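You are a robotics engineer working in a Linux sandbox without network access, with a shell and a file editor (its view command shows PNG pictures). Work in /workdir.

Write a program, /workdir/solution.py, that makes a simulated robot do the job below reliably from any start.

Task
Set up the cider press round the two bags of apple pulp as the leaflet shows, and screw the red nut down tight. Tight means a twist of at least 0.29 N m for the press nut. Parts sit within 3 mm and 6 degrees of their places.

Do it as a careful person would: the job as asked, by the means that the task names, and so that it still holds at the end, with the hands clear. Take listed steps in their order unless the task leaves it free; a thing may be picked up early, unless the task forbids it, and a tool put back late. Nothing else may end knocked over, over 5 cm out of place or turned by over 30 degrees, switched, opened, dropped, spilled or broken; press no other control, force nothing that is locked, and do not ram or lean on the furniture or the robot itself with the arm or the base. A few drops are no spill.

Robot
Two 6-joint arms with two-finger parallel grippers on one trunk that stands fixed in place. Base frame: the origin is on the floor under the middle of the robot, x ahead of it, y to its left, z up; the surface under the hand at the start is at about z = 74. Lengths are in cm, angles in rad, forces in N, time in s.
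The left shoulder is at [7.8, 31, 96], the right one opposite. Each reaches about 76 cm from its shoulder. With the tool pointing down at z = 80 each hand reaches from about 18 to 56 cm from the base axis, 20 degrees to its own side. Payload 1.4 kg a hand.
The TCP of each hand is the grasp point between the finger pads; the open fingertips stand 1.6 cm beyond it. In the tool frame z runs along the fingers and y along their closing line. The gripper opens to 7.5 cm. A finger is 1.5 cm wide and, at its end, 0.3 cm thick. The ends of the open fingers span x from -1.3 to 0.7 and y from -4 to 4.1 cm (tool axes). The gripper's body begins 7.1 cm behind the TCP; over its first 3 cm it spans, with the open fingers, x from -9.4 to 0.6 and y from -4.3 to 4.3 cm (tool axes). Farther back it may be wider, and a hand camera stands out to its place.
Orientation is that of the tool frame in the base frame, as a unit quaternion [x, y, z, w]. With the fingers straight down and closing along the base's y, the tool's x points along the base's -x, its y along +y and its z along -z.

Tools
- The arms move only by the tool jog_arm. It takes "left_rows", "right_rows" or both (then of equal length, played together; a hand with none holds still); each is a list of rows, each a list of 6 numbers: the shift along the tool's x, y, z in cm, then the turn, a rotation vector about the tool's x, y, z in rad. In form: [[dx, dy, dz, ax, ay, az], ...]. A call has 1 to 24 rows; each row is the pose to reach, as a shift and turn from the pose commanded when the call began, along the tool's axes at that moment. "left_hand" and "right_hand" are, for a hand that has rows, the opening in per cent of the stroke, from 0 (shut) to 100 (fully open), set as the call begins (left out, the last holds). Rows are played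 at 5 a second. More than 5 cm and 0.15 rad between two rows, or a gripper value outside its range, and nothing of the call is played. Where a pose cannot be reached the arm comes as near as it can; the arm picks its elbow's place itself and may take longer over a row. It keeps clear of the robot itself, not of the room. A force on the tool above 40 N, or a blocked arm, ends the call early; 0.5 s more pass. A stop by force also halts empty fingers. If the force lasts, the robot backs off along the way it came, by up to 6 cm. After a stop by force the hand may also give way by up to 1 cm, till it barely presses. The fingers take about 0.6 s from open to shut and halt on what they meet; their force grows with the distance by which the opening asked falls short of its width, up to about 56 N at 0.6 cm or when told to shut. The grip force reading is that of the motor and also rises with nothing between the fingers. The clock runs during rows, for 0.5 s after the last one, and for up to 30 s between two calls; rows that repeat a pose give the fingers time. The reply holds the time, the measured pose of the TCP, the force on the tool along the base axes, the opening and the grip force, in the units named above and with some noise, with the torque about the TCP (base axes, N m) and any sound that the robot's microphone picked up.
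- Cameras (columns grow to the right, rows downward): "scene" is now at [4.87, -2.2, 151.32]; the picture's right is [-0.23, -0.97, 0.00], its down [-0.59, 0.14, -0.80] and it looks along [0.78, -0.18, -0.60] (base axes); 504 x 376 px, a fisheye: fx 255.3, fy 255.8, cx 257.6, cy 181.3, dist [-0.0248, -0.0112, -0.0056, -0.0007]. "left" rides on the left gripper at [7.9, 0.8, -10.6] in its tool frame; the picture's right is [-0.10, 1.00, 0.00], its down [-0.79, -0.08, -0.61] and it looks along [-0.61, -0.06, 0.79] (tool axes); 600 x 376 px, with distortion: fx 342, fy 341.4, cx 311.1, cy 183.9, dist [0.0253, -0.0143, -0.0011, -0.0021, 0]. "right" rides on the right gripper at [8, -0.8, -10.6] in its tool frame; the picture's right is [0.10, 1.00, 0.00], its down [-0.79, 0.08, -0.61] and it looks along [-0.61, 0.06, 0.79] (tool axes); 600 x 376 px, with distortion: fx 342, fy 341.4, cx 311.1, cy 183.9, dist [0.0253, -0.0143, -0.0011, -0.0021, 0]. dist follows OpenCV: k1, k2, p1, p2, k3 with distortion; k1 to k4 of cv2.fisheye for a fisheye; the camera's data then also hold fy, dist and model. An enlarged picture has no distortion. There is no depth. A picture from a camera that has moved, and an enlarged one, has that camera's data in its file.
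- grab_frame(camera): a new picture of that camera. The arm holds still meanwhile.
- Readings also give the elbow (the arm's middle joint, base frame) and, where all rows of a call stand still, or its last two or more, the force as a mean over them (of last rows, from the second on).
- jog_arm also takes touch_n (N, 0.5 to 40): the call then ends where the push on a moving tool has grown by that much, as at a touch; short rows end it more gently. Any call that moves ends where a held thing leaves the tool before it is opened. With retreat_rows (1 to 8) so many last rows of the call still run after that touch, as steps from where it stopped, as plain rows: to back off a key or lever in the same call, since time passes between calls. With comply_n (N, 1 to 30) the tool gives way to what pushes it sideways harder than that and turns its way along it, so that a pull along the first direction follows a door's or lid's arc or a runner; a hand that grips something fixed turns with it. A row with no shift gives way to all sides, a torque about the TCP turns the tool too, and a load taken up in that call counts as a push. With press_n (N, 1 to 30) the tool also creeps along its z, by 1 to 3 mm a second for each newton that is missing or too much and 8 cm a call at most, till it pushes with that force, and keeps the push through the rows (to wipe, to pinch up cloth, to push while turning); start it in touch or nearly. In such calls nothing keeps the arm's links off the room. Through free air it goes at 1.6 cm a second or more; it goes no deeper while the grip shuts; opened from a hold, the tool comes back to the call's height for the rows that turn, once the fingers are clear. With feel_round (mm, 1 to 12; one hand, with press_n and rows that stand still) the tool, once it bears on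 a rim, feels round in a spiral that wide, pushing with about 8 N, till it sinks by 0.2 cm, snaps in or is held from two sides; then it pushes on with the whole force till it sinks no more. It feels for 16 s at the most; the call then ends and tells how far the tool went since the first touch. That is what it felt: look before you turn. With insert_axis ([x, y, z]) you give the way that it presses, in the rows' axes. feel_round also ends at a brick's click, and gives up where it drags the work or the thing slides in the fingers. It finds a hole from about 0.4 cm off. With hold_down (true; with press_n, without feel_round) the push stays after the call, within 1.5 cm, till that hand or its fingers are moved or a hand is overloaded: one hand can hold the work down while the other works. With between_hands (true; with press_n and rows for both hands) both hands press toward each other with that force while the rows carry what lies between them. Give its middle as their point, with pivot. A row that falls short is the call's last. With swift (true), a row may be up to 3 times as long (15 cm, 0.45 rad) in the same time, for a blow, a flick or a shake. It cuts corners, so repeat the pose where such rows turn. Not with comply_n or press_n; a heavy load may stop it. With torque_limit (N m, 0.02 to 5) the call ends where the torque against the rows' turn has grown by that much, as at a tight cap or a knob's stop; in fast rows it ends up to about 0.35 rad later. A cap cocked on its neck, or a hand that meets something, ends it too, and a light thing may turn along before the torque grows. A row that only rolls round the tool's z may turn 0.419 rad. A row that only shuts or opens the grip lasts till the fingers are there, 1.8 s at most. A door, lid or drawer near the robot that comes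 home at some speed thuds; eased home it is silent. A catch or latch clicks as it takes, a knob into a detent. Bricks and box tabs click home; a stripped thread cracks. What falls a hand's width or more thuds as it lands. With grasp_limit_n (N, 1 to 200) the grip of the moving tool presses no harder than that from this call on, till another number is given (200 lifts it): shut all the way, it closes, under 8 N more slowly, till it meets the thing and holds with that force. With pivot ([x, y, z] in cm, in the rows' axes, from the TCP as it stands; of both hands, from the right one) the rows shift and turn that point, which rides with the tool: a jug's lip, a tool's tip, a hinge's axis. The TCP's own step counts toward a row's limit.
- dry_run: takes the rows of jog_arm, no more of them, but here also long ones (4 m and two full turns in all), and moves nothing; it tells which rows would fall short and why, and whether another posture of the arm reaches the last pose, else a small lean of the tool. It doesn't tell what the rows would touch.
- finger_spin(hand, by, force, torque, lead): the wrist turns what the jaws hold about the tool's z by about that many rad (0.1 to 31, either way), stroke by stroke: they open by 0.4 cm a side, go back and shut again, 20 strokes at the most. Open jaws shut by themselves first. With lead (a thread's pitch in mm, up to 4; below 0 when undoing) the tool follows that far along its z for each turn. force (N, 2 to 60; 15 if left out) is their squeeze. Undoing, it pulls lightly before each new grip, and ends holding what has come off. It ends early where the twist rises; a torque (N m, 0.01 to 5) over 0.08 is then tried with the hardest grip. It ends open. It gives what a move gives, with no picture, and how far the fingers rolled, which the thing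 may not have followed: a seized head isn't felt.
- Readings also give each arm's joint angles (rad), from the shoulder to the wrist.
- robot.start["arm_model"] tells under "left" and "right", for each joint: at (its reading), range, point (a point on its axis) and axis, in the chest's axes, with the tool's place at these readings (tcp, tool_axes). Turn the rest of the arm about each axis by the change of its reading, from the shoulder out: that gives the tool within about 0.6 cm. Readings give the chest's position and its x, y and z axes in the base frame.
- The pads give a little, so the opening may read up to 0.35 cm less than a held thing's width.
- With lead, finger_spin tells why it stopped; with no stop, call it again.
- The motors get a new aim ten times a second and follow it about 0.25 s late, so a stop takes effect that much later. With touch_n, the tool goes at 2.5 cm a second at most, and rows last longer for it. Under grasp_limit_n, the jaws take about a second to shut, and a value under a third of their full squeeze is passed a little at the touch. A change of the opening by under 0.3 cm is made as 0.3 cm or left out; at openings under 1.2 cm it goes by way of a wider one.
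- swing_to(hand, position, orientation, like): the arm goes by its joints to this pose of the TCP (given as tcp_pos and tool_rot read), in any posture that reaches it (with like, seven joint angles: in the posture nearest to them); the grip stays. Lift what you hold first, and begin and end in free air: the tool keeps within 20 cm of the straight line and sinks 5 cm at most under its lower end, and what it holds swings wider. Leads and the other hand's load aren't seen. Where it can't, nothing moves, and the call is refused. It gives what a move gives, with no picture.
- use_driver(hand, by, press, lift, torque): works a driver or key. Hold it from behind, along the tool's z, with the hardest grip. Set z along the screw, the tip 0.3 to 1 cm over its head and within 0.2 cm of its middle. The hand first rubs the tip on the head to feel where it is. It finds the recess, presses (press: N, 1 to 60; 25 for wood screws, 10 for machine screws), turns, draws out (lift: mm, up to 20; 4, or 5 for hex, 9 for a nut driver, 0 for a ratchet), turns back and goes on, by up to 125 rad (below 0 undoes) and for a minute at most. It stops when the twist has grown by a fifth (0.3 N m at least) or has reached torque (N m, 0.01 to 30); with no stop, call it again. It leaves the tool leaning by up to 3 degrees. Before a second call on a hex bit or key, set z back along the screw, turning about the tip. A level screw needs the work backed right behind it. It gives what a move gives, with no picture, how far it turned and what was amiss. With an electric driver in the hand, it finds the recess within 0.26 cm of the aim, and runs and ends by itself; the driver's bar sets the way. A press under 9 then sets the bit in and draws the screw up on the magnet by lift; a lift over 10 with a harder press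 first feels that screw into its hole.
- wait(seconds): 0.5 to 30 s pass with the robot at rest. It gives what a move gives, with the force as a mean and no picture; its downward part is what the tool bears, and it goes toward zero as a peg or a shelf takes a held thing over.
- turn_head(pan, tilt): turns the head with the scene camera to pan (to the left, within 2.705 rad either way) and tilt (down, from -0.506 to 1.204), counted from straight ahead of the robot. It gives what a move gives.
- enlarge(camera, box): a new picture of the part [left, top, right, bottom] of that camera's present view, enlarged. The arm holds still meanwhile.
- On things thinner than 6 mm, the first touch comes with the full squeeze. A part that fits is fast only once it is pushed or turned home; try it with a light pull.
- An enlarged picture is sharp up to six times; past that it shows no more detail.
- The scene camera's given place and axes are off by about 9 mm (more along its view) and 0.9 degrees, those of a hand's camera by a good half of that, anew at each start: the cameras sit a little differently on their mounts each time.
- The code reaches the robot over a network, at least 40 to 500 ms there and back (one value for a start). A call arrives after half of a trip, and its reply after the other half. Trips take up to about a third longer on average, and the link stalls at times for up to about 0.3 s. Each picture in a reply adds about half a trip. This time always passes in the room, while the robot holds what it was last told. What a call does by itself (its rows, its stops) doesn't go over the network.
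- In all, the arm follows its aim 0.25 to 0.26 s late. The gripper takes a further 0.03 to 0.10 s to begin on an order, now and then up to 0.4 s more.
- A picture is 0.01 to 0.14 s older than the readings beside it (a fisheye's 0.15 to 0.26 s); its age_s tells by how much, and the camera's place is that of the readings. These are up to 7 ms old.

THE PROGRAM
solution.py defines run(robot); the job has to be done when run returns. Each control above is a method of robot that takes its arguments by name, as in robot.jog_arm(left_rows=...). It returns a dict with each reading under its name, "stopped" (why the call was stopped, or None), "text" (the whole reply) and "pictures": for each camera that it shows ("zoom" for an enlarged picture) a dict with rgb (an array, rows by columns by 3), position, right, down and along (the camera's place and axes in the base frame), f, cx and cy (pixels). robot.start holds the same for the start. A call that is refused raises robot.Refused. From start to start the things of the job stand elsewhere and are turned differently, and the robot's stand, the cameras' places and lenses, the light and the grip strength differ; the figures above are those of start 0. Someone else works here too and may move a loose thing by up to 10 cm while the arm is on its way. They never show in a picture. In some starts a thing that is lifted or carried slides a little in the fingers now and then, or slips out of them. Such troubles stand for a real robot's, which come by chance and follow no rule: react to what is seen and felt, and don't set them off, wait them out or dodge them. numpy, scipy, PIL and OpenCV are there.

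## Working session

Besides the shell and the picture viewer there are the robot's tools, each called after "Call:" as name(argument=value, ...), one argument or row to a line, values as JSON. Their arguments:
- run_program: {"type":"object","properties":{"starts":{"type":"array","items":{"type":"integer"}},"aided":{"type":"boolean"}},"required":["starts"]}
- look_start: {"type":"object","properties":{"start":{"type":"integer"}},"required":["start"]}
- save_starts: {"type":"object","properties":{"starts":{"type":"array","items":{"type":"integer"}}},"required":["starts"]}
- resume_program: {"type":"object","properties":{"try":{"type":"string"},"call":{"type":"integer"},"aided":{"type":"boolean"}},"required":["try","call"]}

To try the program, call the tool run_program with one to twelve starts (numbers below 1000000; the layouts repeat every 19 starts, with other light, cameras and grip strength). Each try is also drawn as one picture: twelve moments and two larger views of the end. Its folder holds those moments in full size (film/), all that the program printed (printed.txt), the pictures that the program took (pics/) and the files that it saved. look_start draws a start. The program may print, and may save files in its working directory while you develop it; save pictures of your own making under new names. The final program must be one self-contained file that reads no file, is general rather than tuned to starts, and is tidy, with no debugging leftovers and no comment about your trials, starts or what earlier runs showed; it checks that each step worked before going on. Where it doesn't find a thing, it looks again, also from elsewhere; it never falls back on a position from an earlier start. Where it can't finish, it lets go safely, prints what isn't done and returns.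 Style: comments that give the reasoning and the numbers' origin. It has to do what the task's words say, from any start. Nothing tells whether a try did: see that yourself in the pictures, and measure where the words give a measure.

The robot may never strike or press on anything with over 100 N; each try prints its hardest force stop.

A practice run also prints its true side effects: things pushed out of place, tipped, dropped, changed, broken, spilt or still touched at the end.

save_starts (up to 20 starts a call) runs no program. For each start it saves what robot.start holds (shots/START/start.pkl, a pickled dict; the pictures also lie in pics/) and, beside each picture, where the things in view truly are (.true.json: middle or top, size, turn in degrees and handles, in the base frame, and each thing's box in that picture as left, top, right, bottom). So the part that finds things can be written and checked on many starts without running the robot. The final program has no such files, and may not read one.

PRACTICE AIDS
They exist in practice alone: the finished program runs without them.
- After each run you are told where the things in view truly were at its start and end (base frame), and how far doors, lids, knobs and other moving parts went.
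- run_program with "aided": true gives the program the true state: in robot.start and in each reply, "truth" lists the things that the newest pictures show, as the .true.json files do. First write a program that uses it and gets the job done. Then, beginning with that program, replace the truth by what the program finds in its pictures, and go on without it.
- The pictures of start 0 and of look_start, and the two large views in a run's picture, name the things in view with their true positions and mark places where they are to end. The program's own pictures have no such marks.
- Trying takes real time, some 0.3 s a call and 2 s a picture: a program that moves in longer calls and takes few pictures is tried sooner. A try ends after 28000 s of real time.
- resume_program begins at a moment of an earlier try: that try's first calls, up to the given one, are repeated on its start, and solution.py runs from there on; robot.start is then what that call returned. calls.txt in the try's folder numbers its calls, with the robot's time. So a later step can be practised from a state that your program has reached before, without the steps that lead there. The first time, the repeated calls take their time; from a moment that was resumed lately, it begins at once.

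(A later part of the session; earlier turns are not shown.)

```bash
cd /workdir && cat src/e_arm.py
```

```text
# --------------------------------------------------------------------------
# The arms. Link lengths and joint ranges are those of robot.start["arm_model"];
# the gripper's form is fitted to pictures of it.
# --------------------------------------------------------------------------

LINKS = np.array([26.4, 25.22, 7.4, 6.3])   # upper arm, forearm, wrist, and the motor square to that
ELBOW_BEND = 0.2403                         # the elbow's reading with the arm straight
WRIST_POINT = np.array([-4.4, 0, -16.62])   # where the last two axes meet, in the tool's frame
DOWN = np.diag([-1.0, 1.0, -1.0])
# The elbow stays bent: in a straighter arm the force reckoned from the motors runs wild.
RANGES = np.array([[-2.58, 3.02], [-1.536, 2.059], [0.46, 3.054], [-1.536, 1.536], [0.035, 3.107], [-2.059, 2.059]])
STROKE = 7.5

# A finger's sections from the tip back: z, the far and the near x, the inner face's y at both, the outer y
FINGER = np.array([[1.59, -0.44, 0.61, 0.0, 0.0, 0.267], [0.4, -1.54, 0.61, 0.0, 0.0, 0.479],
                   [-1.1, -2.91, 0.61, 0.084, 0.03, 0.745], [-2.6, -4.25, 0.61, 0.174, 0.047, 1.35],
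                   [-4.1, -6.45, 0.61, 0.44, 0.13, 2.01], [-5.3, -9.3, 0.78, 0.2, 0.22, 2.29]])


def finger_shape(side):
    s = Shape(0.15)
    z, far, near, inner_far, inner_near, outer = FINGER.T
    rings = np.transpose([[far, side * inner_far, z], [near, side * inner_near, z],
                          [near, side * outer, z], [far, side * outer, z]], (2, 0, 1))
    for a, b in zip(rings, rings[1:]):
        s.hull([a, b])
        back, flank = unit(np.cross(EY, b[0] - a[0])), unit(np.cross(EX, b[2] - a[2]))
        s.line(a[0], b[0], -side * EY, back * np.sign(back[2]))
        s.line(a[1], b[1], -side * EY, EX, crease=False)
        s.line(a[2], b[2], flank * np.sign(side * flank[1]), EX, crease=False)
    s.line(*rings[0, :2], -side * EY, EZ)
    s.line(*rings[0, 1:3], EX, EZ)
    return s.hull(list(itertools.product((-9.4, 0.7), (0.2 * side, 2.4 * side), (-5.3, -7.1)))).finish(13)


def finger_balls():
    """Balls (x, y, z, radius) that fill a finger."""
    balls = []
    for z in np.r_[1.45:-2.7:-0.55, -3.2:-6.5:-1.0]:
        _, far, near, inner, _, outer = (np.interp(-z, -FINGER[:, 0], column) for column in FINGER.T)
        r = (outer - inner) / 2
        xs = np.linspace(far + 0.6 * r, near - 0.8 * r, int((near - far) / max(0.55, 1.3 * r)) + 2)
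        balls += [(x, inner + r, z, r + 0.05 * (1.45 - z)) for x in xs]     # more margin away from the tip
    return np.array(balls)


FINGER_SHAPES = {side: finger_shape(side) for side in (1, -1)}
PALM_SHAPE = Shape().box((-9.4, -4.3, -8.7), (0.7, 4.3, -6.2), edges=None).finish(14)
FINGER_BALLS = finger_balls()
CAMERA_MIDDLE = np.array([8.9, 0.9, -12.0])     # on the left hand; the right one is its mirror image
# Palm, motor and camera stalk, each with about 0.5 cm of margin, and the camera
BODY_BALLS = np.array([(x, y, -7.5, 1.9) for x in np.linspace(-8.4, -0.4, 6) for y in np.linspace(-3.2, 3.2, 5)]
                      + [(-4.4, 0, z, 3.5) for z in (-10.5, -13)] + [(-8.4, y, -9.7, 1.9) for y in (-2.5, 0, 2.5)]
                      + [(x, 0.06 * (x + 4.4), -12.2, 1.35) for x in np.arange(-0.5, 7, 1.0)] + [(*CAMERA_MIDDLE, 2.2)])


def wrist_shape(side):
    """What else of a hand may hide things from the scene camera: the motor, the camera's stalk and the camera."""
    s = Shape().cylinder(3.1, -19.5, -8.4, frame=shift(WRIST_POINT[0]), rims=())
    s.box((0, -0.7, -13), (12.5, 0.7, -11.5), frame=shift(WRIST_POINT[0]) @ turned(about_z=3.3 * side), edges=None)
    return s.box((-1.25,) * 3, (1.25,) * 3, frame=shift(*CAMERA_MIDDLE * [1, side, 1]) @ turned(0, -37.5, 0),
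                 edges=None).finish(24)


def gripper_balls(side, widths):
    """For each opening, the balls that fill a hand."""
    fingers = FINGER_BALLS + np.multiply.outer(widths, [[0, 0.5, 0, 0]])
    body = np.broadcast_to(BODY_BALLS * [1, side, 1, 1], (len(widths),) + BODY_BALLS.shape)
    return np.concatenate([fingers, fingers * [1, -1, 1, 1], body], 1)


def shoulder(side):
    return np.array([6.0, 30.0 * side, 96.0])


def arm_points(side, q):
    """The elbow, the forearm's end, the wrist point, and the middle of the motor that sticks out from there."""
    slopes = np.cumsum(q[..., 1:4] + [0, -ELBOW_BEND, ELBOW_BEND], axis=-1)[..., [0, 1, 2, 2], None] - np.c_[[0, 0, 0, np.pi / 2]]
    points = 2 * EX + np.cumsum(LINKS[:, None] * (np.sin(slopes) * EX + np.cos(slopes) * EZ), axis=-2)
    return apply(pose(rot(-side * q[..., :1] * EZ), shoulder(side)), points)


def forward(side, q):
    """The tool's pose for joint angles (the six real ones of the seven that are read)."""
    R = rot(-side * q[..., :1] * EZ) @ rot((q[..., 1:4].sum(-1, keepdims=True) - np.pi) * EY) \
        @ rot(side * (q[..., 4:5] - np.pi / 2) * EX) @ DOWN @ rot(-side * q[..., 5:] * EZ)
    return pose(R, arm_points(side, q)[..., 2, :] - R @ WRIST_POINT)


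def inverse(side, T):
    """Joint angles for a tool pose; out of reach, the elbow comes out straight, and so out of range."""
    wrist = T[..., :3, 3] + T[..., :3, :3] @ WRIST_POINT - shoulder(side)
    azimuth = np.arctan2(wrist[..., 1], wrist[..., 0])
    R = rot(-azimuth[..., None] * EZ) @ T[..., :3, :3]
    slope = np.arctan2(R[..., 0, 2], R[..., 2, 2]) % (2 * np.pi)
    ahead = np.sin(slope)[..., None] * R[..., 2, :] - np.cos(slope)[..., None] * R[..., 0, :]
    r = np.hypot(wrist[..., 0], wrist[..., 1]) - 2 - LINKS[2] * np.sin(slope)
    z = wrist[..., 2] - LINKS[2] * np.cos(slope)
    upper, fore = LINKS[:2]
    bend = np.arccos(((r * r + z * z - upper ** 2 - fore ** 2) / (2 * upper * fore)).clip(-1, 1))
    lift = np.arctan2(r, z) - np.arctan2(fore * np.sin(bend), upper + fore * np.cos(bend))
    return np.stack([-side * azimuth, lift, bend + ELBOW_BEND, slope - lift - bend - ELBOW_BEND,
                     np.pi / 2 + side * np.arcsin(R[..., 1, 2].clip(-1, 1)),
                     -side * np.arctan2(ahead[..., 1], -ahead[..., 0])], -1)


def slack(side, q, width):
    """How far (rad) the nearest joint is from the end of its range, or the hand from the robot's keep-clear zone.

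    The zone and the balls that stay out of it are fitted to the answers of dry_run, to about 0.4 cm.
    15 cm count as 1 rad.
    """
    # x, y, z, radius, and the share of the opening by which the ball moves along y
    half = np.array([(0, -0.1, 0.7, 3.4, 0.5), (-0.1, 0.9, -5.5, 4.2, 0.5), (-6.2, -0.3, -5.9, 5.5, 0.5),
                     (-9.7, 3.9, -9.3, 3.2, 0)])
    balls = np.vstack([half, half * [1, -1, 1, 1, -1], (9.1, 0.9 * side, -12.2, 3.9, 0)])
    x, y, z = np.moveaxis(apply(forward(side, q), balls[:, :3] + np.multiply.outer(width, np.outer(balls[:, 4], EY))), -1, 0)
    plate = np.linalg.norm(np.maximum([x - 14, np.abs(y) - 42, np.abs(z - 82.4) - 2.7], 0), axis=0)
    column = np.linalg.norm([x - 6, np.abs(y) - 30, np.maximum(z - 97.3, 0)], axis=0) - 3.7
    free = (np.minimum(plate, column) - balls[:, 3]).min(-1)
    return np.minimum(np.minimum(q - RANGES[:, 0], RANGES[:, 1] - q).min(-1), (free - 0.25) / 15)


def tool_pose(p, yaw=0.0, pitch=0.0, roll=0.0):
    """The fingers down, then rolled sideways, pitched forward and turned left (degrees)."""
    return shift(*p) @ turned(0, 0, yaw) @ turned(0, -pitch, 0) @ turned(roll, 0, 0) @ pose(DOWN)


class Trouble(Exception):
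    """A step didn't go as it should."""


class Errors:
    """How the true tool differs from the one that is read; a Kalman filter learns it from pictures.

    The state: an offset for each joint, its sag for each cm of lever, the arm's pose
    in the scene camera's world, and a small rest that holds only near where it was seen.
    """

    SIGMAS = np.r_[0.02, 0.025, 0.03, 0.05, 0.05, 0.05, 0, 4e-4, 6e-4, 2e-3, 2e-3, 2e-3,
                   0.9, 0.9, 0.6, 0.006, 0.006, 0.016, 0.12, 0.12, 0.12, 0.004, 0.004, 0.004]
    MIDDLE = shift(40, 0, TABLE)

    def __init__(self, side):
        self.side, self.state, self.covariance = side, np.zeros(24), np.diag(self.SIGMAS ** 2)

    def offsets(self, q, state):
        nudged = q[..., None, :] + 1e-3 * np.r_[np.zeros((1, 6)), np.eye(6)]
        heights = forward(self.side, nudged)[..., 2, :] @ [-3, 0, -9, 1]    # of the gripper's middle
        return state[..., :6] + state[..., 6:12] * (heights[..., 1:] - heights[..., :1]) / 1e-3

    def base(self, state):
        return self.MIDDLE @ from_row(state[..., 12:18]) @ inv(self.MIDDLE)

    def true_pose(self, q, state=None):
        state = self.state if state is None else state
        return self.base(state) @ forward(self.side, q + self.offsets(q, state)) @ from_row(state[..., 18:])

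    def joints_for(self, T):
        """The readings at which the tool truly is at T."""
        q = inverse(self.side, inv(self.base(self.state)) @ T @ inv(from_row(self.state[18:])))
        return q - self.offsets(q, self.state)

    def fade(self, distance, angle):
        keep = np.r_[np.ones(18), np.full(6, np.exp(-distance / 20 - angle / 0.8))]
        self.state = self.state * keep
        self.covariance = self.covariance * np.outer(keep, keep) + np.diag((1 - keep ** 2) * self.SIGMAS ** 2)

    def prior(self, q):
        """The covariance of the tool's pose, and how that pose follows the state."""
        J = to_row(inv(self.true_pose(q)) @ self.true_pose(q, self.state + 1e-5 * np.eye(24))).T / 1e-5
        return J @ self.covariance @ J.T + np.diag(np.r_[np.full(3, 0.03), np.full(3, 0.0015)] ** 2), J

    def learn(self, q, T, covariance):
        """Takes in a fit of the tool's pose that was made under this filter's prior."""
        before, J = self.prior(q)
        gain = self.covariance @ J.T @ np.linalg.inv(before)
        self.covariance = self.covariance - gain @ (before - covariance) @ gain.T
        expected, start = self.true_pose(q), self.state
        wanted = J @ gain @ to_row(inv(expected) @ T)
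        self.state = start + gain @ to_row(inv(expected) @ T)
        # A large first step isn't quite linear; the rest of it is made up.
        self.state += gain @ (wanted - to_row(inv(expected) @ self.true_pose(q)))


class Arm:
    """One arm: where its hand truly is, and moves to true poses."""

    def __init__(self, robot, name):
        self.robot, self.name, self.side = robot, name, 1 if name == "left" else -1
        self.errors, self.hand, self.held = Errors(self.side), Node(np.eye(4)), None
        self.fingers = [Node(np.eye(4), self.hand, FINGER_SHAPES[side]) for side in (1, -1)]
        self.parts = self.fingers + [Node(np.eye(4), self.hand, PALM_SHAPE)]
        self.read, self.calibrated = None, False
        self.take_in(robot.start)
        self.mount = inv(self.read) @ camera_pose(robot.start["pictures"][name])    # as it is said to be
        self.camera = Node(self.mount, self.hand)
        self.aim = self.read            # the pose last commanded, from which rows count
        self.adrift = True              # whether that pose is only guessed, as at the start and after a stop
        self.trim = np.zeros(6)         # what the command is ahead by, against friction and load
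        self.intent = None              # the pose at which it is about to take or to leave a part
        self.shunned = []               # such poses at which something went wrong
        self.rest = self.errors.joints_for(tool_pose((22, 47 * self.side, 100), yaw=45 * self.side))

    def take_in(self, reply):
        def reading(key):
            return np.array(reply[f"{self.name}_{key}"], float)

        read = pose(Rotation.from_quat(reading("tool_rot")).as_matrix(), reading("tcp_pos"))
        if self.read is not None:
            self.errors.fade(*gap(self.read, read))
        self.read, self.q, self.reply = read, inverse(self.side, read), reply
        self.width, self.force, self.moment = float(reading("gripper_width")), reading("force"), reading("moment")
        self.hand.T = self.errors.true_pose(self.q)
        for finger, side in zip(self.fingers, (1, -1)):
            finger.T = shift(y=side * self.width / 2)

    def bulk(self):
        """The wrist and the links as bodies, roughly."""
        joints = np.vstack([shoulder(self.side), apply(self.errors.base(self.errors.state), arm_points(self.side, self.q))])
        bodies = [Node(self.hand.T, shape=wrist_shape(self.side))]
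        for a, b in zip(joints, joints[1:]):
            z, length = unit(b - a), np.linalg.norm(b - a)
            x = unit(np.cross(z, [0.1, 1, 0]))
            bodies.append(Node(pose(np.c_[x, np.cross(z, x), z], a),
                               shape=Shape().cylinder(3.0, -3, length + 3, rims=()).finish(length + 6)))
        return bodies

    def leeway(self, T, width):
        return slack(self.side, self.errors.joints_for(T), width)

    def command(self, q):
        T = forward(self.side, q)
        return pose(rot(self.trim[3:]) @ T[..., :3, :3], T[..., :3, 3] + self.trim[:3])

    def jog(self, poses, opening=None, **options):
        """Plays commanded poses as rows. A stop is Trouble, unless the options ask for stops."""
        if opening is not None:
            options[f"{self.name}_hand"] = float(np.clip(100 * opening / STROKE, 0, 100))
        rows = to_row(inv(self.aim) @ np.array(poses))
        self.take_in(self.robot.jog_arm(**{f"{self.name}_rows": rows.tolist()}, **options))
        stopped = self.reply["stopped"]
        short = "out of reach" in self.reply["text"]
        self.aim, self.adrift = (self.read, True) if stopped or short else (poses[-1], self.adrift)
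        if short and len(poses) > 1:    # a single row only works the fingers
            raise Trouble(f"the {self.name} arm fell short")
        if stopped and not {"touch_n", "torque_limit", "press_n"} & set(options):
            raise Trouble(f"the {self.name} arm was stopped: {stopped}")

    def follow(self, path, speed=3.0, opening=None, **options):
        """Goes through joint angles at up to `speed` cm a row, easing in and out so that the arm doesn't swing."""
        corners = np.vstack([inverse(self.side, self.untrimmed_aim()), path])
        along = np.linspace(0, len(corners) - 1, 24 * len(corners))
        dense = np.column_stack([np.interp(along, np.arange(len(corners)), joint) for joint in corners.T])
        T = forward(self.side, dense)
        distance, angle = gap(T[:-1], T[1:])
        effort = np.r_[0, np.cumsum(np.maximum(distance / speed, angle / min(0.11, 0.06 * speed)) + 1e-9)]
        marks = np.linspace(0, effort[-1], int(effort[-1] / 17) + 2)
        for first, last in zip(marks, marks[1:]):
            count = int(last - first + min(5, 1.5 + 1.5 * np.sqrt((last - first) * speed)))
            pace = np.minimum(np.minimum(np.arange(count) + 0.5, count - np.arange(count) - 0.5), 4)
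            at = first + (last - first) * np.cumsum(pace) / pace.sum()
            rows = self.command(np.column_stack([np.interp(at, effort, joint) for joint in dense.T]))
            self.jog(rows, opening, **options)
            opening = None
            if self.reply["stopped"]:
                break

    def swing_home(self):
        """Of all moves, only this one names its pose outright; so it makes the commanded pose known again."""
        home = forward(self.side, self.rest)
        self.take_in(self.robot.swing_to(hand=self.name, position=home[:3, 3].tolist(),
                                         orientation=Rotation.from_matrix(home[:3, :3]).as_quat().tolist(),
                                         like=self.reply[f"{self.name}_joint angles"]))
        self.aim, self.adrift, self.trim = home, False, np.zeros(6)

    def untrimmed_aim(self):
        return pose(rot(-self.trim[3:]) @ self.aim[:3, :3], self.aim[:3, 3] - self.trim[:3])

    def move(self, T, speed=0.8):
        """A straight move to a true pose."""
        distance, angle = gap(self.hand.T, T)
        count = int(distance / 1.5 + angle / 0.1) + 1
        path = self.errors.joints_for(between(self.hand.T, T, (np.arange(count) + 1) / count))
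        if slack(self.side, path, self.width).min() < -0.03:
            raise Trouble(f"the {self.name} arm can't reach there")
        self.follow(path, speed)

    def miss(self, T, point):
        """What the hand lacks to T: the shift of a point of it and the turn, along the world's axes."""
        return np.r_[(T - self.hand.T)[:3] @ np.r_[point, 1], rot_vector(T[:3, :3] @ self.hand.T[:3, :3].T)]

    def settle(self, T, within=0.1, point=PAD, tries=5):
        """Trims the command until a point of the hand is where it would be at T; heights count half."""
        for _ in range(tries):
            miss = self.miss(T, point)
            askew = np.linalg.norm(miss[3:]) > 0.017
            if np.linalg.norm(miss[:3] * [1, 1, 0.5]) < within and not askew:
                break
            self.trim += self.miss(T, np.zeros(3)) if askew else np.r_[miss[:3], 0, 0, 0]
            self.trim = self.trim.clip(-np.repeat([2.0, 0.08], 3), np.repeat([2.0, 0.08], 3))
            self.follow([self.errors.joints_for(T)], 0.4)

    def grip(self, opening):
        self.jog([self.aim], opening)
```

```bash
cd /workdir && cat src/h_work.py
```

```text
# --------------------------------------------------------------------------
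# Taking a part and setting it into a place
# --------------------------------------------------------------------------

NEARLY = 1.0    # a part that is no farther than this from its place is shifted there without being taken out


def approach(bench, thing, grips):
    """Brings the open fingers close before a thing, and finds it from there.

    Tells whether the grip is still about as good as planned, now that the thing's pose is better known.
    """
    arm, kind, grip = grips.arm, thing.kind, grips.only([0])
    planned = pick_costs(grip, thing, bench.obstacles())[0]

    def target(back):
        return backed_off(thing.world @ grip.T[0], back, grip.askew)

    arm.intent = target(0)
    bench.travel(arm, arm.errors.joints_for(target(stand_off(kind))), min(grip.widths[0] + GAPE, STROKE))
    for back, extra in ((stand_off(kind), 0.3), (2.0, 0.08)):
        arm.move(target(back))
        arm.settle(target(back), 0.25)
        prior = np.c_[thing.doubt, spread((extra, extra, 0), (0, 0, 10 * extra), thing.world)]
        if bench.look(arm, bench.grab(arm), thing, prior)[0] < 0.55:
            bench.phantoms.append(thing.world)
            thing.quality = 0.0
            raise Trouble(f"the {kind.name} isn't where it was seen")
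        thing.quality = 1.0
        if back > 2 and pick_costs(grip, thing, bench.obstacles())[0] > planned + 4:
            return False
    return True


def grasp(bench, thing, grips):
    """Closes the fingers on the thing that they have approached; returns its pose in the hand."""
    arm, grip, width = grips.arm, grips.T[0], grips.widths[0]
    bench.changed = True
    for back, within in ((0.5, 0.15), (0.0, 0.1)):
        target = backed_off(thing.world @ grip, back, grips.askew)
        arm.move(target, 0.5)
        arm.settle(target, within, tries=3)
    hold = inv(arm.hand.T) @ thing.world
    arm.grip(0)
    if not -0.6 - 2 * grips.askew < arm.width - width < 0.6:
        thing.quality = 0.0
        arm.grip(min(width + GAPE, STROKE))
        withdraw(arm, stand_off(thing.kind), grips.askew)
        raise Trouble(f"the fingers didn't close on the {thing.kind.name}")
    # The pads square the part up and centre it; along their faces it stays as it was.
    return from_row(to_row(hold @ grip) * [1, 0, 1, 0, 1, 0]) @ inv(grip)


def pick(bench, thing, grips, lift=3.0):
    """Takes a thing and lifts it."""
    arm = grips.arm
    thing.T = grasp(bench, thing, grips)
    thing.parent, thing.doubt, arm.held = arm.hand, None, thing
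    arm.move(backed_off(arm.hand.T, lift, True) if grips.askew else raised(arm.hand.T, lift), 0.6)


def withdraw(arm, distance, askew=False):
    """Draws the open fingers back, slowly at first, as far as the joints allow."""
    way = np.array([backed_off(arm.hand.T, back, askew) for back in np.linspace(0, distance, 7)])
    room = arm.leeway(way, arm.width)
    way = way[np.cumprod(room >= min(room[0] - 0.01, 0)) > 0]
    arm.move(way[:3][-1], 0.4)
    if len(way) > 3:
        arm.move(way[-1])
    arm.intent = None


def check_hold(bench, arm, askew=False):
    """Looks how the held thing lies in the fingers, and where the hand is."""
    thing, before = arm.held, arm.held.T
    loose = 3 if thing.kind in (BAG, HOOP) else 1
    usual = spread((0.15, 0.04 * loose, 0.15), (0.5 * loose, 1.2 * loose, 0.5 * loose), thing.T, PAD)
    views = bench.grab(arm, thing)
    share, rest = (0, 0) if askew else bench.look(
        arm, views, thing, usual if thing.doubt is None else np.c_[thing.doubt, 0.4 * usual])
    if share < 0.6:
        # It has turned or slid between the pads, by however much.
        turns = [np.zeros(3)] + [angle * axis for axis in np.eye(3) for angle in (-44, -33, -22, -11, 11, 22, 33, 44)]
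        if askew:   # most likely the pads have squared it up, or half so
            axes = thing.kind.grips[:, :3, 1] @ thing.T[:3, :3].T
            square = np.degrees(np.cross(axes[axes[:, 1].argmax()], EY))
            turns += [share * square + angle * EY for share in (0.5, 1.05) for angle in (-14, 0, 14)]
        guesses = [shift(*PAD) @ turned(*turn) @ shift(*-PAD) @ thing.T for turn in turns]
        bench.choose(arm, views, thing, guesses, lambda T: spread((0.5, 0.15, 0.6), 4, T, PAD))
        share, rest = bench.look(arm, views, thing, spread(0.15, 2, thing.T, PAD))
    if share < 0.6:
        thing.T, thing.quality = before, thing.quality - 0.5    # unseen twice, it is set down and sought anew
        raise Trouble(f"the {thing.kind.name} isn't in the fingers as it was")
    thing.quality = 1.0
    if rest < 0.55:
        raise Trouble("the things round the hand aren't where they were seen")


def foot_of(arm):
    """The middle of the held thing's underside, in the hand's frame."""
    points = apply(arm.held.T, arm.held.kind.points)
    heights = points @ arm.hand.T[2, :3]
    return points[heights < heights.min() + 0.5].mean(0)


def lower(arm, target, end, entry, wiggles=()):
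    """Creeps down from free air until the hand is `end` over the target or is held up; returns its height.

    The arm is soft: 4.5 mm more lag than in free air is a push of a few newtons. Held up
    by that, it rubs the part in ever wider circles (wiggles: each one's middle and radius) until it slips in.
    It steers only down to `entry`, from where the part is led.
    """
    foot, wiggles = foot_of(arm), list(wiggles)
    miss = arm.miss(target, foot)
    start = height = aim = -miss[2]
    lag = 1.2       # as much as friction may swallow before the arm sets out
    while height > end and arm.force[2] < 20:
        if height - aim < lag + 0.45:
            step = 0.25 if min(start - height, height - end) < 0.9 else 0.5
            aim -= step
            path = shift(z=aim)[None]
        elif wiggles and height > end + 0.55:
            step, (middle, radius) = np.inf, wiggles.pop(0)
            arm.trim[:2] += 0.5 * miss[:2]
            circle = middle + radius * rot(np.outer(np.linspace(0, 2 * np.pi, 9), EZ))[:, 0]
            path = shift(z=aim) @ pose(p=np.r_[circle, np.zeros((1, 3))])
        else:
            break
        arm.follow(arm.errors.joints_for(path @ target), 0.4)
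        miss = arm.miss(target, foot)
        moved, height = height + miss[2], -miss[2]
        print("     %.2f %.2f lag %.2f" % (aim, height, height - aim), miss[:2], arm.force, "w" * (step > 9))
        if moved > 0.5 * step:
            lag = height - aim
            arm.trim[:2] += 0.7 * miss[:2] * (height > entry)
    return height


def seat(bench, arm, place):
    """Brings the held thing into a place, still holding it; returns the turn in which it will lie."""
    thing, costs = arm.held, put_costs(present_grip(arm), place, bench.obstacles())[:, 0]
    if not np.isfinite(costs.min()):
        raise Trouble(f"the {thing.kind.name} is held so that it can't be set down there")
    nearly = place.error(thing)[0] < NEARLY and not place.led
    goal = place.turns[gap(place.world @ place.turns, thing.world)[1].argmin() if nearly else costs.argmin()]

    def target(offset=(0, 0, 0)):
        return place.world @ shift(*offset) @ goal @ inv(thing.T)

    def aim_at(offset, speed, aside=0.0):
        arm.move(target(offset), speed)
        arm.settle(target(offset), 0.15, foot_of(arm))
        check_hold(bench, arm)
        bias = shift(*aside * unit((thing.world - arm.camera.world)[:2, 3]))
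        arm.settle(bias @ target(offset), 0.05, foot_of(arm), 8)
        return bias

    arm.intent = target()
    if not nearly:
        first, hover = place.way_in
        bench.travel(arm, arm.errors.joints_for(target(first)))
        arm.settle(target(first), 0.2, foot_of(arm))
        check_hold(bench, arm)
        bench.changed = True
        # Trays and the table differ by 4 mm, so a part that is only set down is lowered until it is felt to stand.
        end = -0.7 if place.base is None else place.drop + (-0.1 if place.led else 0.25)
        # The wider circle lies towards the side that the part came from, so that a stave doesn't shove a bag.
        outward = place.world[:3, :3] @ (np.array(first) * [0.1, 0.1, 0])
        entry, wiggles = (hover[2] - 0.4, ((0, 0.4), (outward, 0.7))) if place.led else (-np.inf, ())
        # If it doesn't go in, it is tried a little nearer and farther, as the hand's camera judges that least well.
        for aside in (0, 0, 0.25, -0.25, 0.5, -0.5) if place.led else (0, 0.12, -0.12, 0.25):
            height = lower(arm, aim_at(hover, 0.6, aside) @ target(), end, entry, wiggles)
            if height < place.drop + (0.45 if place.base else 0.8):
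                break
        else:
            arm.move(target(hover))
            raise Trouble(f"the {thing.kind.name} doesn't go down into its place")
    if place.base and not place.led:
        aim_at((0, 0, place.drop), 0.4)
    return goal


def let_go(bench, arm, thing):
    """Opens the fingers so far that they have as much room outside as they have to the thing."""
    # The command is eased to where the hand is, or the arm would spring when the fingers open.
    arm.follow([arm.q], 0.4)
    way = np.array([backed_off(arm.hand.T, distance) for distance in (0, 0.75, 1.5, 3.0)])
    openings = np.minimum(arm.width + LET_GO + np.arange(0, 1.5, 0.2), STROKE)
    inside, outside = (np.array([clearance(arm, way, opening, bodies).min() for opening in openings])
                       for bodies in ([thing], bench.obstacles(thing)))
    if arm.held:
        thing.hang_on(None)
        thing.doubt, arm.held = spread(0.15, 1.5), None
    arm.grip(openings[np.argmax(np.minimum(inside, np.minimum.accumulate(outside)) - 0.1 * openings)])


def set_down(bench, arm):
    """Rids a hand of its load by feel alone: on a bare spot, or as the last resort on whatever is under it."""
    thing, grip = arm.held, present_grip(arm)
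    try:
        spot = resting_place(bench, thing, [grip])[2]
        if spot:
            turn = spot.turns[put_costs(grip, spot, bench.obstacles())[:, 0].argmin()]
            bench.travel(arm, arm.errors.joints_for(raised(spot.world @ turn @ grip.T[0], 3.5)))
    except (Trouble, bench.robot.Refused) as trouble:
        print(f"Trouble: {trouble}")
    bench.changed, thing.quality = True, 0.0
    lower(arm, raised(arm.hand.T, TABLE - apply(thing.world, thing.kind.points)[:, 2].min()), -2.0, -np.inf)
    let_go(bench, arm, thing)
    withdraw(arm, 5.0)


def put(bench, arm, place):
    """Sets the held thing into a place, lets go, and looks where it has come to rest."""
    thing = arm.held
    goal = seat(bench, arm, place)
    let_go(bench, arm, thing)
    thing.T, thing.parent, place.thing = place.T @ goal, place.base, thing
    withdraw(arm, stand_off(thing.kind))
    views = bench.grab(arm, thing)
    for prior in (spread((0.2, 0.2, 0.15), (1, 1, 2), thing.world), spread(0.7, 7)):
        if bench.look(arm, views, thing, prior)[0] > 0.6:
            return
    thing.quality = 0.0
    raise Trouble(f"the {thing.kind.name} didn't stay where it was put")


# --------------------------------------------------------------------------
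# Moving the pan, and screwing the nut down
# --------------------------------------------------------------------------

WITHIN_REACH = 47.5     # with the spindle farther out than this, the places behind it can't be reached
TIGHT = 0.45            # N m; the task asks for 0.29, and the reading is only good to about 0.1


def way_to_draw(bench):
    """How far the pan should be drawn towards the robot, without its rim passing the table's edge."""
    beyond = max((inv(arm.errors.base(arm.errors.state)) @ bench.pan.T)[0, 3] for arm in bench.arms) - WITHIN_REACH
    return min(beyond + 2.5, bench.pan.T[0, 3] - 10.5 - bench.area[0, 0]) if beyond > 0 else 0.0


def draw_pan_near(bench):
    """Slides the pan towards the robot by its rim; pulled by the spindle, it would tip."""
    pan = bench.pan
    goal = shift(-way_to_draw(bench)) @ pan.T
    options = []
    for arm in bench.arms:
        grips = all_grips(arm, PAN)
        site = (pan.T @ grips.T)[:, :2, 3] - pan.T[:2, 3]
        aside = np.abs(np.arctan2(site[:, 1], -site[:, 0]))     # pulled off its middle, it swings round
        options.append(grips.plus(5 * aside + pick_costs(grips, pan, bench.obstacles())
                                  + pick_costs(grips, Node(goal, kind=PAN), bench.obstacles(pan))))
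    grips = min(options, key=lambda grips: grips.cost)
    if not np.isfinite(grips.cost):
        raise Trouble("no hand can draw the pan near")
    if not approach(bench, pan, grips):
        return
    arm, hold = grips.arm, grasp(bench, pan, grips)
    target = shift(goal[0, 3] - pan.T[0, 3]) @ arm.hand.T
    arm.move(target, 0.5)
    # The arm gives by some 6 cm before the pan follows; at 9 cm, about 25 N, something is in the way.
    while arm.miss(target, PAD)[0] < -0.5 and arm.trim[0] > -9:
        arm.trim[:2] += arm.miss(target, PAD)[:2].clip((-2, -0.5), (2, 0.5))
        arm.follow([arm.errors.joints_for(target)], 0.4)
    arm.trim[:2] = 0
    moved = arm.hand.T @ hold
    pan.T = flat(*moved[:2, 3], TABLE, yaw_of(moved))
    let_go(bench, arm, pan)
    withdraw(arm, 5.0)
    bench.survey()


def best_stroke(bench, nut):
    """The grip on the nut that allows the longest turn clockwise, and that turn (rad)."""
    angles = rad(np.arange(0, 201, 10))
    turned_nut = nut.world @ pose(rot(-angles[:, None] * EZ))
    options = []
    for arm in bench.arms:
        grips = all_grips(arm, NUT)
        grips = grips.plus(pick_costs(grips, nut, bench.obstacles()))
        if len(grips.T):
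            T = turned_nut @ grips.T[:, None]
            free = arm.leeway(T, STROKE) > 0.07
            free &= arm.leeway(backed_off(T, stand_off(NUT)), STROKE) > 0.03
            arcs = angles[np.cumprod(free, axis=1).sum(1).clip(1) - 1]
            idle = np.abs(arm.q - arm.rest).max() < 0.1     # changing hands takes time
            costs = 0.3 * grips.costs - np.minimum(arcs, np.pi) + 0.5 * idle
            k = costs.argmin()
            options.append((costs[k], grips.only([k]), min(arcs[k], np.pi)))
    if not options or min(options, key=lambda option: option[0])[2] < 0.3:
        raise Trouble("no hand can turn the nut")
    return min(options, key=lambda option: option[0])[1:]


def turn_nut(bench, nut):
    """Gives the nut one stroke; returns by how much it turned (rad), and the twist at the end."""
    grips, arc = best_stroke(bench, nut)
    if not approach(bench, nut, grips):
        return 0.0, False
    grasp(bench, nut, grips)
    arm, hold = grips.arm, inv(grips.arm.hand.T) @ nut.world
    start, angle, before, twist = nut.world, 0.0, arm.moment[2], 0.0
    for goal in np.linspace(0, arc, int(arc / 0.55) + 2)[1:]:
        # A light push makes the thread take, and lets the hand follow the nut down.
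        sunk = (arm.hand.T @ hold)[2, 3] - start[2, 3] - 0.35
        path = shift(z=sunk) @ start @ pose(rot(-np.linspace(angle, goal, 5)[1:, None] * EZ)) @ inv(hold)
        arm.follow(arm.errors.joints_for(path), 1.0, torque_limit=TIGHT)
        angle, twist = goal, arm.moment[2] - before
        print("   turn %.2f" % goal, arm.miss(path[-1], hold[:3, 3]), arm.force, arm.moment, arm.reply["stopped"])
        if arm.reply["stopped"] or twist > 0.7:
            break
    now = arm.hand.T @ hold
    nut.place(shift(z=now[2, 3] - start[2, 3]) @ start @ flat(yaw=yaw_of(inv(start) @ now)))
    nut.doubt, stopped = spread((0.03, 0.03, 0.15), (0.3, 0.3, 4)), arm.reply["stopped"] or twist > 0.7
    let_go(bench, arm, nut)
    withdraw(arm, stand_off(NUT))
    return -wrap(yaw_of(inv(start) @ now) + np.pi / 2) + np.pi / 2, bool(stopped)
```

```bash
cd /workdir && cat src/g_bench.py src/i_job.py
```

```text
# --------------------------------------------------------------------------
# What is where: kept up to date from the scene camera and the hands' cameras
# --------------------------------------------------------------------------

class Bench:
    """The robot and the things before it. The world is the scene camera's, levelled on the pan."""

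    def __init__(self, robot):
        self.robot = robot
        self.arms = [Arm(robot, "left"), Arm(robot, "right")]
        self.eye = self.view = self.fence = self.area = None
        self.pan = Node(np.eye(4), kind=PAN)
        self.things, self.phantoms = [], []
        self.changed = True     # whether anything was moved since the last panorama

    def obstacles(self, *ignored):
        known = [self.fence, self.pan] + self.things if self.fence else []
        return [body for body in known if body not in ignored + tuple(arm.held for arm in self.arms)]

    def travel(self, arm, q, opening=None):
        """Takes an arm to joint angles by a free way, after the other has made room."""
        for other in self.arms:
            if other is not arm and q is not arm.rest:
                self.park(other)
        width = arm.width if opening is None else max(arm.width, opening)
        bodies = self.obstacles()
        up, down = (way_up(arm, end, width, bodies) for end in (arm.q, q))
        across = find_path(arm, up[-1], down[-1], width, bodies)
        if len(up) > 1:
            arm.follow(up[1:], 1.5)
        arm.trim = arm.trim * (arm.held is not None) * np.r_[EZ, 0, 0, 0]
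        for corner in across:
            arm.follow([corner], opening=opening)
        if len(down) > 1:
            arm.settle(arm.errors.true_pose(down[-1]), 0.3)
            arm.follow(down[-2::-1], 1.2)

    def park(self, arm):
        if np.abs(arm.q - arm.rest).max() > 0.1:
            self.travel(arm, arm.rest)
        if arm.adrift:
            arm.swing_home()

    def zoom(self, centre, half):
        """An enlargement of the scene camera's view, about these tangents of the viewing angles."""
        box = fisheye_box(self.robot.start["pictures"]["scene"], centre - half, centre + half)
        return self.robot.enlarge(camera="scene", box=box)["pictures"]["zoom"]

    def panorama(self):
        """The whole table in eight enlargements, with both arms out of the way."""
        for arm in self.arms:
            self.park(arm)
        if self.eye is None:
            self.robot.turn_head(pan=0.0, tilt=1.0)
        tiles = [self.zoom(np.array(centre), 0.225) for centre in itertools.product((-0.6, -0.2, 0.2, 0.6), (-0.2, 0.22))]
        picture = stitch(tiles, (-0.81, -0.41), (0.81, 0.43))
        self.eye = self.eye or Node(camera_pose(picture))
        self.view, self.changed = View(picture, self.eye), False
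        self.eye.sill = find_sill(self.view)
        return self.view

    def ground(self):
        view = self.panorama() if self.changed else self.view
        return Ground(view, self.obstacles(), self.area)

    def survey(self):
        """Checks the loose and the doubtful things against a new panorama, and looks for those that are missing."""
        view = self.panorama()
        self.relocate_pan(view)
        for thing in self.loose() + [thing for thing in self.things if thing.parent is self.pan and not thing.quality]:
            others = [body for body in [self.pan] + self.things if body is not thing]
            probe = Node(thing.world, kind=thing.kind)
            prior = spread(0.3, 5) if thing.parent else spread((0.15, 0.15, 0), (0, 0, 2), probe.T)
            share, count = agreement([settle(view, probe, others, prior)])
            if thing.parent and share > 0.6:
                thing.place(probe.T)
                thing.quality, thing.doubt = 1.0, prior
            elif thing.quality < SURE or (count > 25 and share < 0.5):
                self.forget(thing)
        finder = Finder(view, [self.pan] + self.things, self.phantoms, WORK_AREA)
        self.things += finder.accept(SURE)
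        self.fence = find_fence(view, self.pan, self.things)
        if self.area is None:
            # The table reaches at least as far as the parts on it do, and the trays a little farther.
            points = np.vstack([apply(thing.world, thing.kind.points)[:, :2] for thing in [self.pan] + self.things])
            self.area = np.array([points.min(0) - 2, points.max(0) + 2])
            self.area[0, 0] = table_edge(view, self.pan, points[:, 0].min()) + 1
        if not self.phantoms:       # while nothing has misled the hands, a part that half shows will be standing
            self.things += finder.accept(LIKELY, self.on_table)
        self.find(view, True, LIKELY)

    def find(self, view, fallen, least):
        area = self.area + [[-3, -12], [8, 12]]     # a part may have been moved, or have toppled
        self.things += Finder(view, [self.pan] + self.things, self.phantoms, area, fallen).accept(least, self.on_table)

    def forget(self, thing):
        self.things.remove(thing)
        thing.parent = None

    def on_table(self, thing):
        """Whether a thing is near the others, and not a drawing on the leaflet."""
        x, y = thing.T[:2, 3]
        behind = self.view.on_level(self.view.project(thing.T[None, :3, 3]), TABLE + 1)
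        return x > self.area[0, 0] - 3 and self.area[0, 1] - 12 < y < self.area[1, 1] + 12 \
            and self.fence.shape.distance(behind)[0] > 0

    def complete(self):
        return len(self.things) == sum(kind.count for kind in KINDS)

    def hunt(self):
        """Looks from the hands' cameras, at each tray and before and behind the pan, for what the head doesn't see."""
        for (ahead, aside, turn), arm in itertools.product(((0, 30, -30), (0, 38, 30), (16, 8, 0), (-10, 8, 0)), self.arms):
            if self.complete() or any(arm.held for arm in self.arms):
                break
            picture = self.peer(arm, self.pan.T[:3, 3] + [ahead, aside * arm.side, 3], STROKE, turn * arm.side, 0, 0)
            view = picture and View(picture, arm.camera)
            if view and self.look(arm, [view])[1] > 0.55:
                for fallen in (False, True):
                    self.find(view, fallen, SURE)

    def loose(self, kind=None):
        """The things that are neither in the press nor in a hand."""
        return [thing for thing in self.things if thing.parent is None and kind in (None, thing.kind)]

    def pan_stands(self, view):
        """Whether the pan is still where it is thought to be."""
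        probe = Node(self.pan.T, kind=PAN)
        outline = settle(view, probe, self.things, spread((0.3, 0.3, 0), (0, 0, 1.5)))
        return agreement([outline])[0] > 0.65 and gap(probe.T, self.pan.T)[0] < 0.3

    def relocate_pan(self, view):
        start, first = self.pan.T, self.pan.doubt is None
        if not first:
            outline = settle(view, self.pan, self.things, spread((0.3, 0.3, 0), (0, 0, 1.5)))
            if agreement([outline])[0] > 0.7:
                return face_pan(view, self.pan, self.things)
        if not find_pan(view, self.pan, self.things, level_camera=first):
            self.pan.T = start
            raise Trouble("the pan isn't to be seen")
        self.pan.doubt = spread((0.04, 0.04, 0), (0, 0, 0.15))

    def review(self, things):
        """Fits things that stand in the press to the head's view; with the arms away, that is good to a millimetre."""
        for arm in self.arms:
            self.park(arm)
        view = self.overlook(self.pan, 0.21)
        if not self.pan_stands(view):
            raise Trouble("the pan has been moved")
        settle(view, self.pan, self.things, spread((0.1, 0.1, 0), (0, 0, 0.5)))
        for thing in things:
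            probe = Node(thing.world, kind=thing.kind)
            others = [body for body in [self.pan] + self.things if body is not thing]
            share, count = agreement([settle(view, probe, others, spread((0.25, 0.25, 0.03), (0.3, 0.3, 2), probe.T))])
            if share > 0.7:
                thing.place(probe.T)
            elif share < 0.45 and count > 30:
                thing.quality = 0.0
                raise Trouble(f"the {thing.kind.name} isn't where it was put")

    def overlook(self, thing, half=0.17):
        """An enlarged view of a thing from the head."""
        seen = (inv(self.eye.T) @ thing.world)[:3, 3]
        return View(self.zoom(seen[:2] / seen[2], half), self.eye)

    def grab(self, arm, thing=None):
        """A view of the hand's camera; and one of a thing from the head, as the first hardly tells its distance."""
        views = [View(self.robot.grab_frame(camera=arm.name)["pictures"][arm.name], arm.camera)]
        return views + [self.overlook(thing)] if thing else views

    def look(self, arm, views, focus=None, prior=None):
        """Fits the hand's pose, and one thing's within a prior, to the views.

        Returns the share of that thing's outline which is found, and the same for all the rest.
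        """
        bodies = [self.pan] + self.things + arm.parts
        eye = arm.camera.world[:3, 3]
        around = [body for body in [self.pan] + self.things
                  if body is not focus and np.linalg.norm(body.world[:3, 3] - eye) < 45]
        priors = {arm.hand: root(arm.errors.prior(arm.q)[0]), **{body: body.doubt for body in around}}
        if focus:
            priors[focus] = focus.doubt if prior is None else prior
        means = {node: node.T for node in priors}

        def outlines(things, views):
            return [Outline(view, thing, bodies + arm.bulk() * (view.camera is self.eye))
                    for view in views for thing in things]

        for scale in (1, 0.35) if np.abs(priors[arm.hand][3:]).max() > 0.015 else (1,):
            search(outlines(around, views[:1]), arm.hand, scale * priors[arm.hand], 800)
        for scale in (1, 0.3) if focus else ():
            search(outlines([focus], views), focus, scale * priors[focus], 800)
        own, others = outlines([focus] * bool(focus), views), outlines(around, views[:1])
        covariances = refine(own + others + outlines(arm.fingers + around, views[1:]), priors, means)
        # The arm's bulk is only roughly known, so what the head fails to see doesn't count against the thing.
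        share = max(share * min(count / 20, 1) for share, count in (agreement(own), agreement(own[:1])))
        rest, count = agreement(others)
        rest = rest if count > 40 else share
        self.note(arm, views, focus, share, rest, means, covariances)
        if rest > 0.55:
            arm.errors.learn(arm.q, arm.hand.T, covariances[arm.hand])
        elif count > 40:    # perhaps the hand is farther off than the filter thinks possible
            arm.errors.covariance += np.diag(0.15 * Errors.SIGMAS) ** 2
        arm.hand.T = arm.errors.true_pose(arm.q)
        for node in around + [focus] * bool(focus):
            if node is focus and share > 0.55:
                node.doubt = root(covariances[node] + np.diag(np.repeat([0.025, rad(0.3)], 3) ** 2))
            elif node is not self.pan or rest <= 0.55:
                node.T = means[node]
        return share, rest

    def choose(self, arm, views, thing, guesses, prior):
        """Fits a thing from each of several guesses, and leaves it where most of its outline is found."""
        bodies, fits = [self.pan] + self.things + arm.parts, []
        for thing.T in guesses:
            for scale in (1, 0.3):
                outlines = [Outline(view, thing, bodies + arm.bulk() * (view.camera is self.eye)) for view in views]
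                search(outlines, thing, scale * prior(thing.T), 300)
            refine(outlines, {thing: prior(thing.T)})
            share, count = agreement(outlines)
            fits.append(((share - 0.5) * np.sqrt(count), thing.T))
        thing.T = max(fits, key=lambda fit: fit[0])[1]

    def note(self, *args):
        pass

    def peer(self, arm, target, opening, turn, pitch, roll):
        """A picture of a point from the hand's camera, at about these angles; None where the arm can't get there."""
        heading = np.degrees(np.arctan2(*(target - shoulder(arm.side))[1::-1]))
        # The point is to lie some 30 cm before the camera, in the part of the picture above the fingers.
        T = np.array([tool_pose(target, heading + turn, pitch + more, roll) @ shift(5, 0, -back)
                      for more in (0, 12, 24, 36) for back in (24, 21, 18)])
        good = (arm.leeway(T, STROKE) > 0.12) & (clearance(arm, T, STROKE, self.obstacles()) >= FAR)
        if not good.any():
            return None
        self.travel(arm, arm.errors.joints_for(T[good.argmax()]), opening)
        arm.take_in(self.robot.wait(seconds=0.7))
        return self.robot.grab_frame(camera=arm.name)["pictures"][arm.name]

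    def calibrate(self, arm):
        """Learns the arm's errors from views of the pan, and the camera's mount from its own fingers."""
        shots, arm.errors = [], Errors(arm.side)
        arm.take_in(arm.reply)
        for opening_and_angles in ((2.5, 0, 30, 0), (5.0, 25, 12, 15), (3.5, -25, 20, -15)):
            picture = self.peer(arm, self.pan.T[:3, 3] + 4 * EZ, *opening_and_angles)
            if picture:
                shots.append((picture, arm.width))
                self.fit_mount(arm, shots)
                self.look(arm, [View(picture, arm.camera)])
        # Had the pan been moved meanwhile, that would have passed for an error of the arm.
        self.park(arm)
        if not self.pan_stands(self.overlook(self.pan)):
            raise Trouble("the pan has been moved")
        arm.calibrated = True

    def fit_mount(self, arm, shots):
        hand = Node(np.eye(4))
        camera, prior = Node(arm.camera.T, hand), spread((0.4, 0.4, 0.9), 0.3)
        rigs = [(View(picture, camera), [Node(shift(y=side * width / 2), hand, FINGER_SHAPES[side]) for side in (1, -1)])
                for picture, width in shots]

        def outlines():
            return [Outline(view, finger, fingers) for view, fingers in rigs for finger in fingers]

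        for scale in (1.1, 0.6, 0.2) if len(shots) == 1 else (0.2,):
            search(outlines(), camera, scale * prior)
        refine(outlines(), {camera: prior}, {camera: arm.mount})
        arm.camera.T = camera.T


# --------------------------------------------------------------------------
# The job
# --------------------------------------------------------------------------

TRIES = 5       # for each part


class Job:
    """Works through the leaflet. After any trouble it takes stock and goes on from what it then sees."""

    def __init__(self, robot):
        self.bench = Bench(robot)
        self.steps = leaflet_steps(self.bench.pan)
        self.tight, self.draws = False, 0

    def do(self):
        self.persist(self.prepare)
        for step in self.steps:
            for _ in range(4):
                # The far places come first, as the hand has to reach over the near ones.
                for place in sorted(step, key=lambda place: -place.world[0, 3]):
                    self.persist(self.fill, place)
                if step[0].led or self.persist(self.review, step):
                    break
        self.persist(self.tighten)

    def review(self, step):
        """Whether a step's parts still sit well: one may have nudged another, or slid as the pan was drawn."""
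        while self.draw():
            pass
        self.bench.review([place.thing for place in step if place.thing.parent])
        print("  review", step[0].kind.name, [np.round(to_row(inv(place.world) @ place.thing.world)[:3], 2) for place in step])
        return all(place.filled(0.2) for place in step)

    def draw(self):
        """Draws the pan nearer if it stands too far off; tells whether it tried."""
        needed = self.draws < 3 and way_to_draw(self.bench) > 1.5
        if needed:
            self.draws += 1
            draw_pan_near(self.bench)
        return needed

    def persist(self, action, *arguments):
        for tries_left in range(TRIES - 1, -1, -1):
            try:
                if tries_left < TRIES - 1:
                    self.recover()
                return action(*arguments)
            except (Trouble, self.bench.robot.Refused) as trouble:
                print(f"Trouble: {trouble}")
                if not tries_left:
                    raise

    def recover(self):
        bench = self.bench
        for arm in bench.arms:
            if arm.intent is not None:
                arm.shunned.append(arm.intent)
            arm.intent = None
            if arm.held and arm.width < arm.held.kind.widths.min() - 0.6:
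                bench.phantoms.append(arm.held.world)
                bench.forget(arm.held)      # it has slipped out; the survey looks for it
                arm.held = None
            elif arm.held and arm.held.quality <= 0:
                set_down(bench, arm)
        bench.survey()
        if all(arm.calibrated for arm in bench.arms):
            bench.hunt()

    def prepare(self):
        bench = self.bench
        if bench.fence is None:
            bench.survey()
        for arm in bench.arms:
            if not arm.calibrated:
                bench.calibrate(arm)
        bench.hunt()    # a part that isn't known would be run into

    def fill(self, place):
        """Gets a part into a place, by way of a resting place if need be, and puts it right if it sits off."""
        bench = self.bench
        for _ in range(14):
            if place.filled():
                return
            held = [arm.held for arm in bench.arms if arm.held]
            astray = [place.thing] if place.thing and place.thing.parent is bench.pan else []
            things = held or astray or bench.loose(place.kind)
            if not things:
                raise Trouble(f"a {place.kind.name} is missing")
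            cost, thing, grips, goal = plan(bench, place, things)
            # A far pan leaves room before it to pass the bags from hand to hand; all else needs it near.
            if not held and (place.kind is not BAG or cost > AWKWARD) and self.draw():
                continue
            if place.filled(0.3) and (goal is not place or cost > AWKWARD):
                place.leeway = 0.3      # that is within what the task allows, and not worth a risky move
                return
            if not np.isfinite(cost):
                raise Trouble(f"no hand can bring a {place.kind.name} to its place")
            print("plan", place.kind.name, grips.arm.name, "%.1f %.1f" % (cost, grips.cost), grips.askew, thing.world[:3, 3], "->", goal and goal.world[:3, 3], goal is place)
            if thing.quality < SURE and bench.changed:
                bench.survey()      # with fewer things in the way, a doubtful one shows better
                continue
            if not held:
                if not approach(bench, thing, grips):
                    continue
                nearly = goal is place and not place.led and place.error(thing)[0] < NEARLY - 0.3
                pick(bench, thing, grips, place.drop if nearly else 3.0)
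                if grips.askew:
                    check_hold(bench, grips.arm, askew=True)
                    continue
            put(bench, grips.arm, goal)
            print("  placed", place.kind.name, "%.2f cm %.1f deg" % tuple(np.multiply(goal.error(thing), [1, 57.3])))
            place.leeway += 0.02 * bool(astray)     # what won't sit better after a few tries has to do
        raise Trouble(f"the {place.kind.name} doesn't get into its place")

    def tighten(self):
        place = self.steps[-1][0]
        self.fill(place)
        nut = place.thing
        for _ in range(40):
            angle, stopped = turn_nut(self.bench, nut)
            print("stroke %.2f" % angle, stopped, nut.T[:3, 3])
            if stopped and angle < 0.3:
                self.tight = True
                return
        raise Trouble("the nut doesn't get tight")

    def leave(self):
        """Empties the hands and takes them out of the way."""
        for arm in self.bench.arms:
            if arm.held:
                set_down(self.bench, arm)
        for arm in self.bench.arms:
            self.bench.park(arm)

    def undone(self):
        kinds = [place.kind.name for step in self.steps for place in step if not place.filled()]
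        return [f"{kinds.count(name)} x {name} not in place" for name in dict.fromkeys(kinds)] \
            + ["the nut isn't tight"] * (not self.tight)


def run(robot):
    job = Job(robot)
    try:
        job.do()
    except (Trouble, robot.Refused) as trouble:
        print(f"Giving up: {trouble}")
    for _ in range(3):
        try:
            job.leave()
            break
        except (Trouble, robot.Refused) as trouble:
            print(f"Trouble: {trouble}")
    print("Not done: " + "; ".join(job.undone()) if job.undone() else "The press is set up and the nut is tight.")
```

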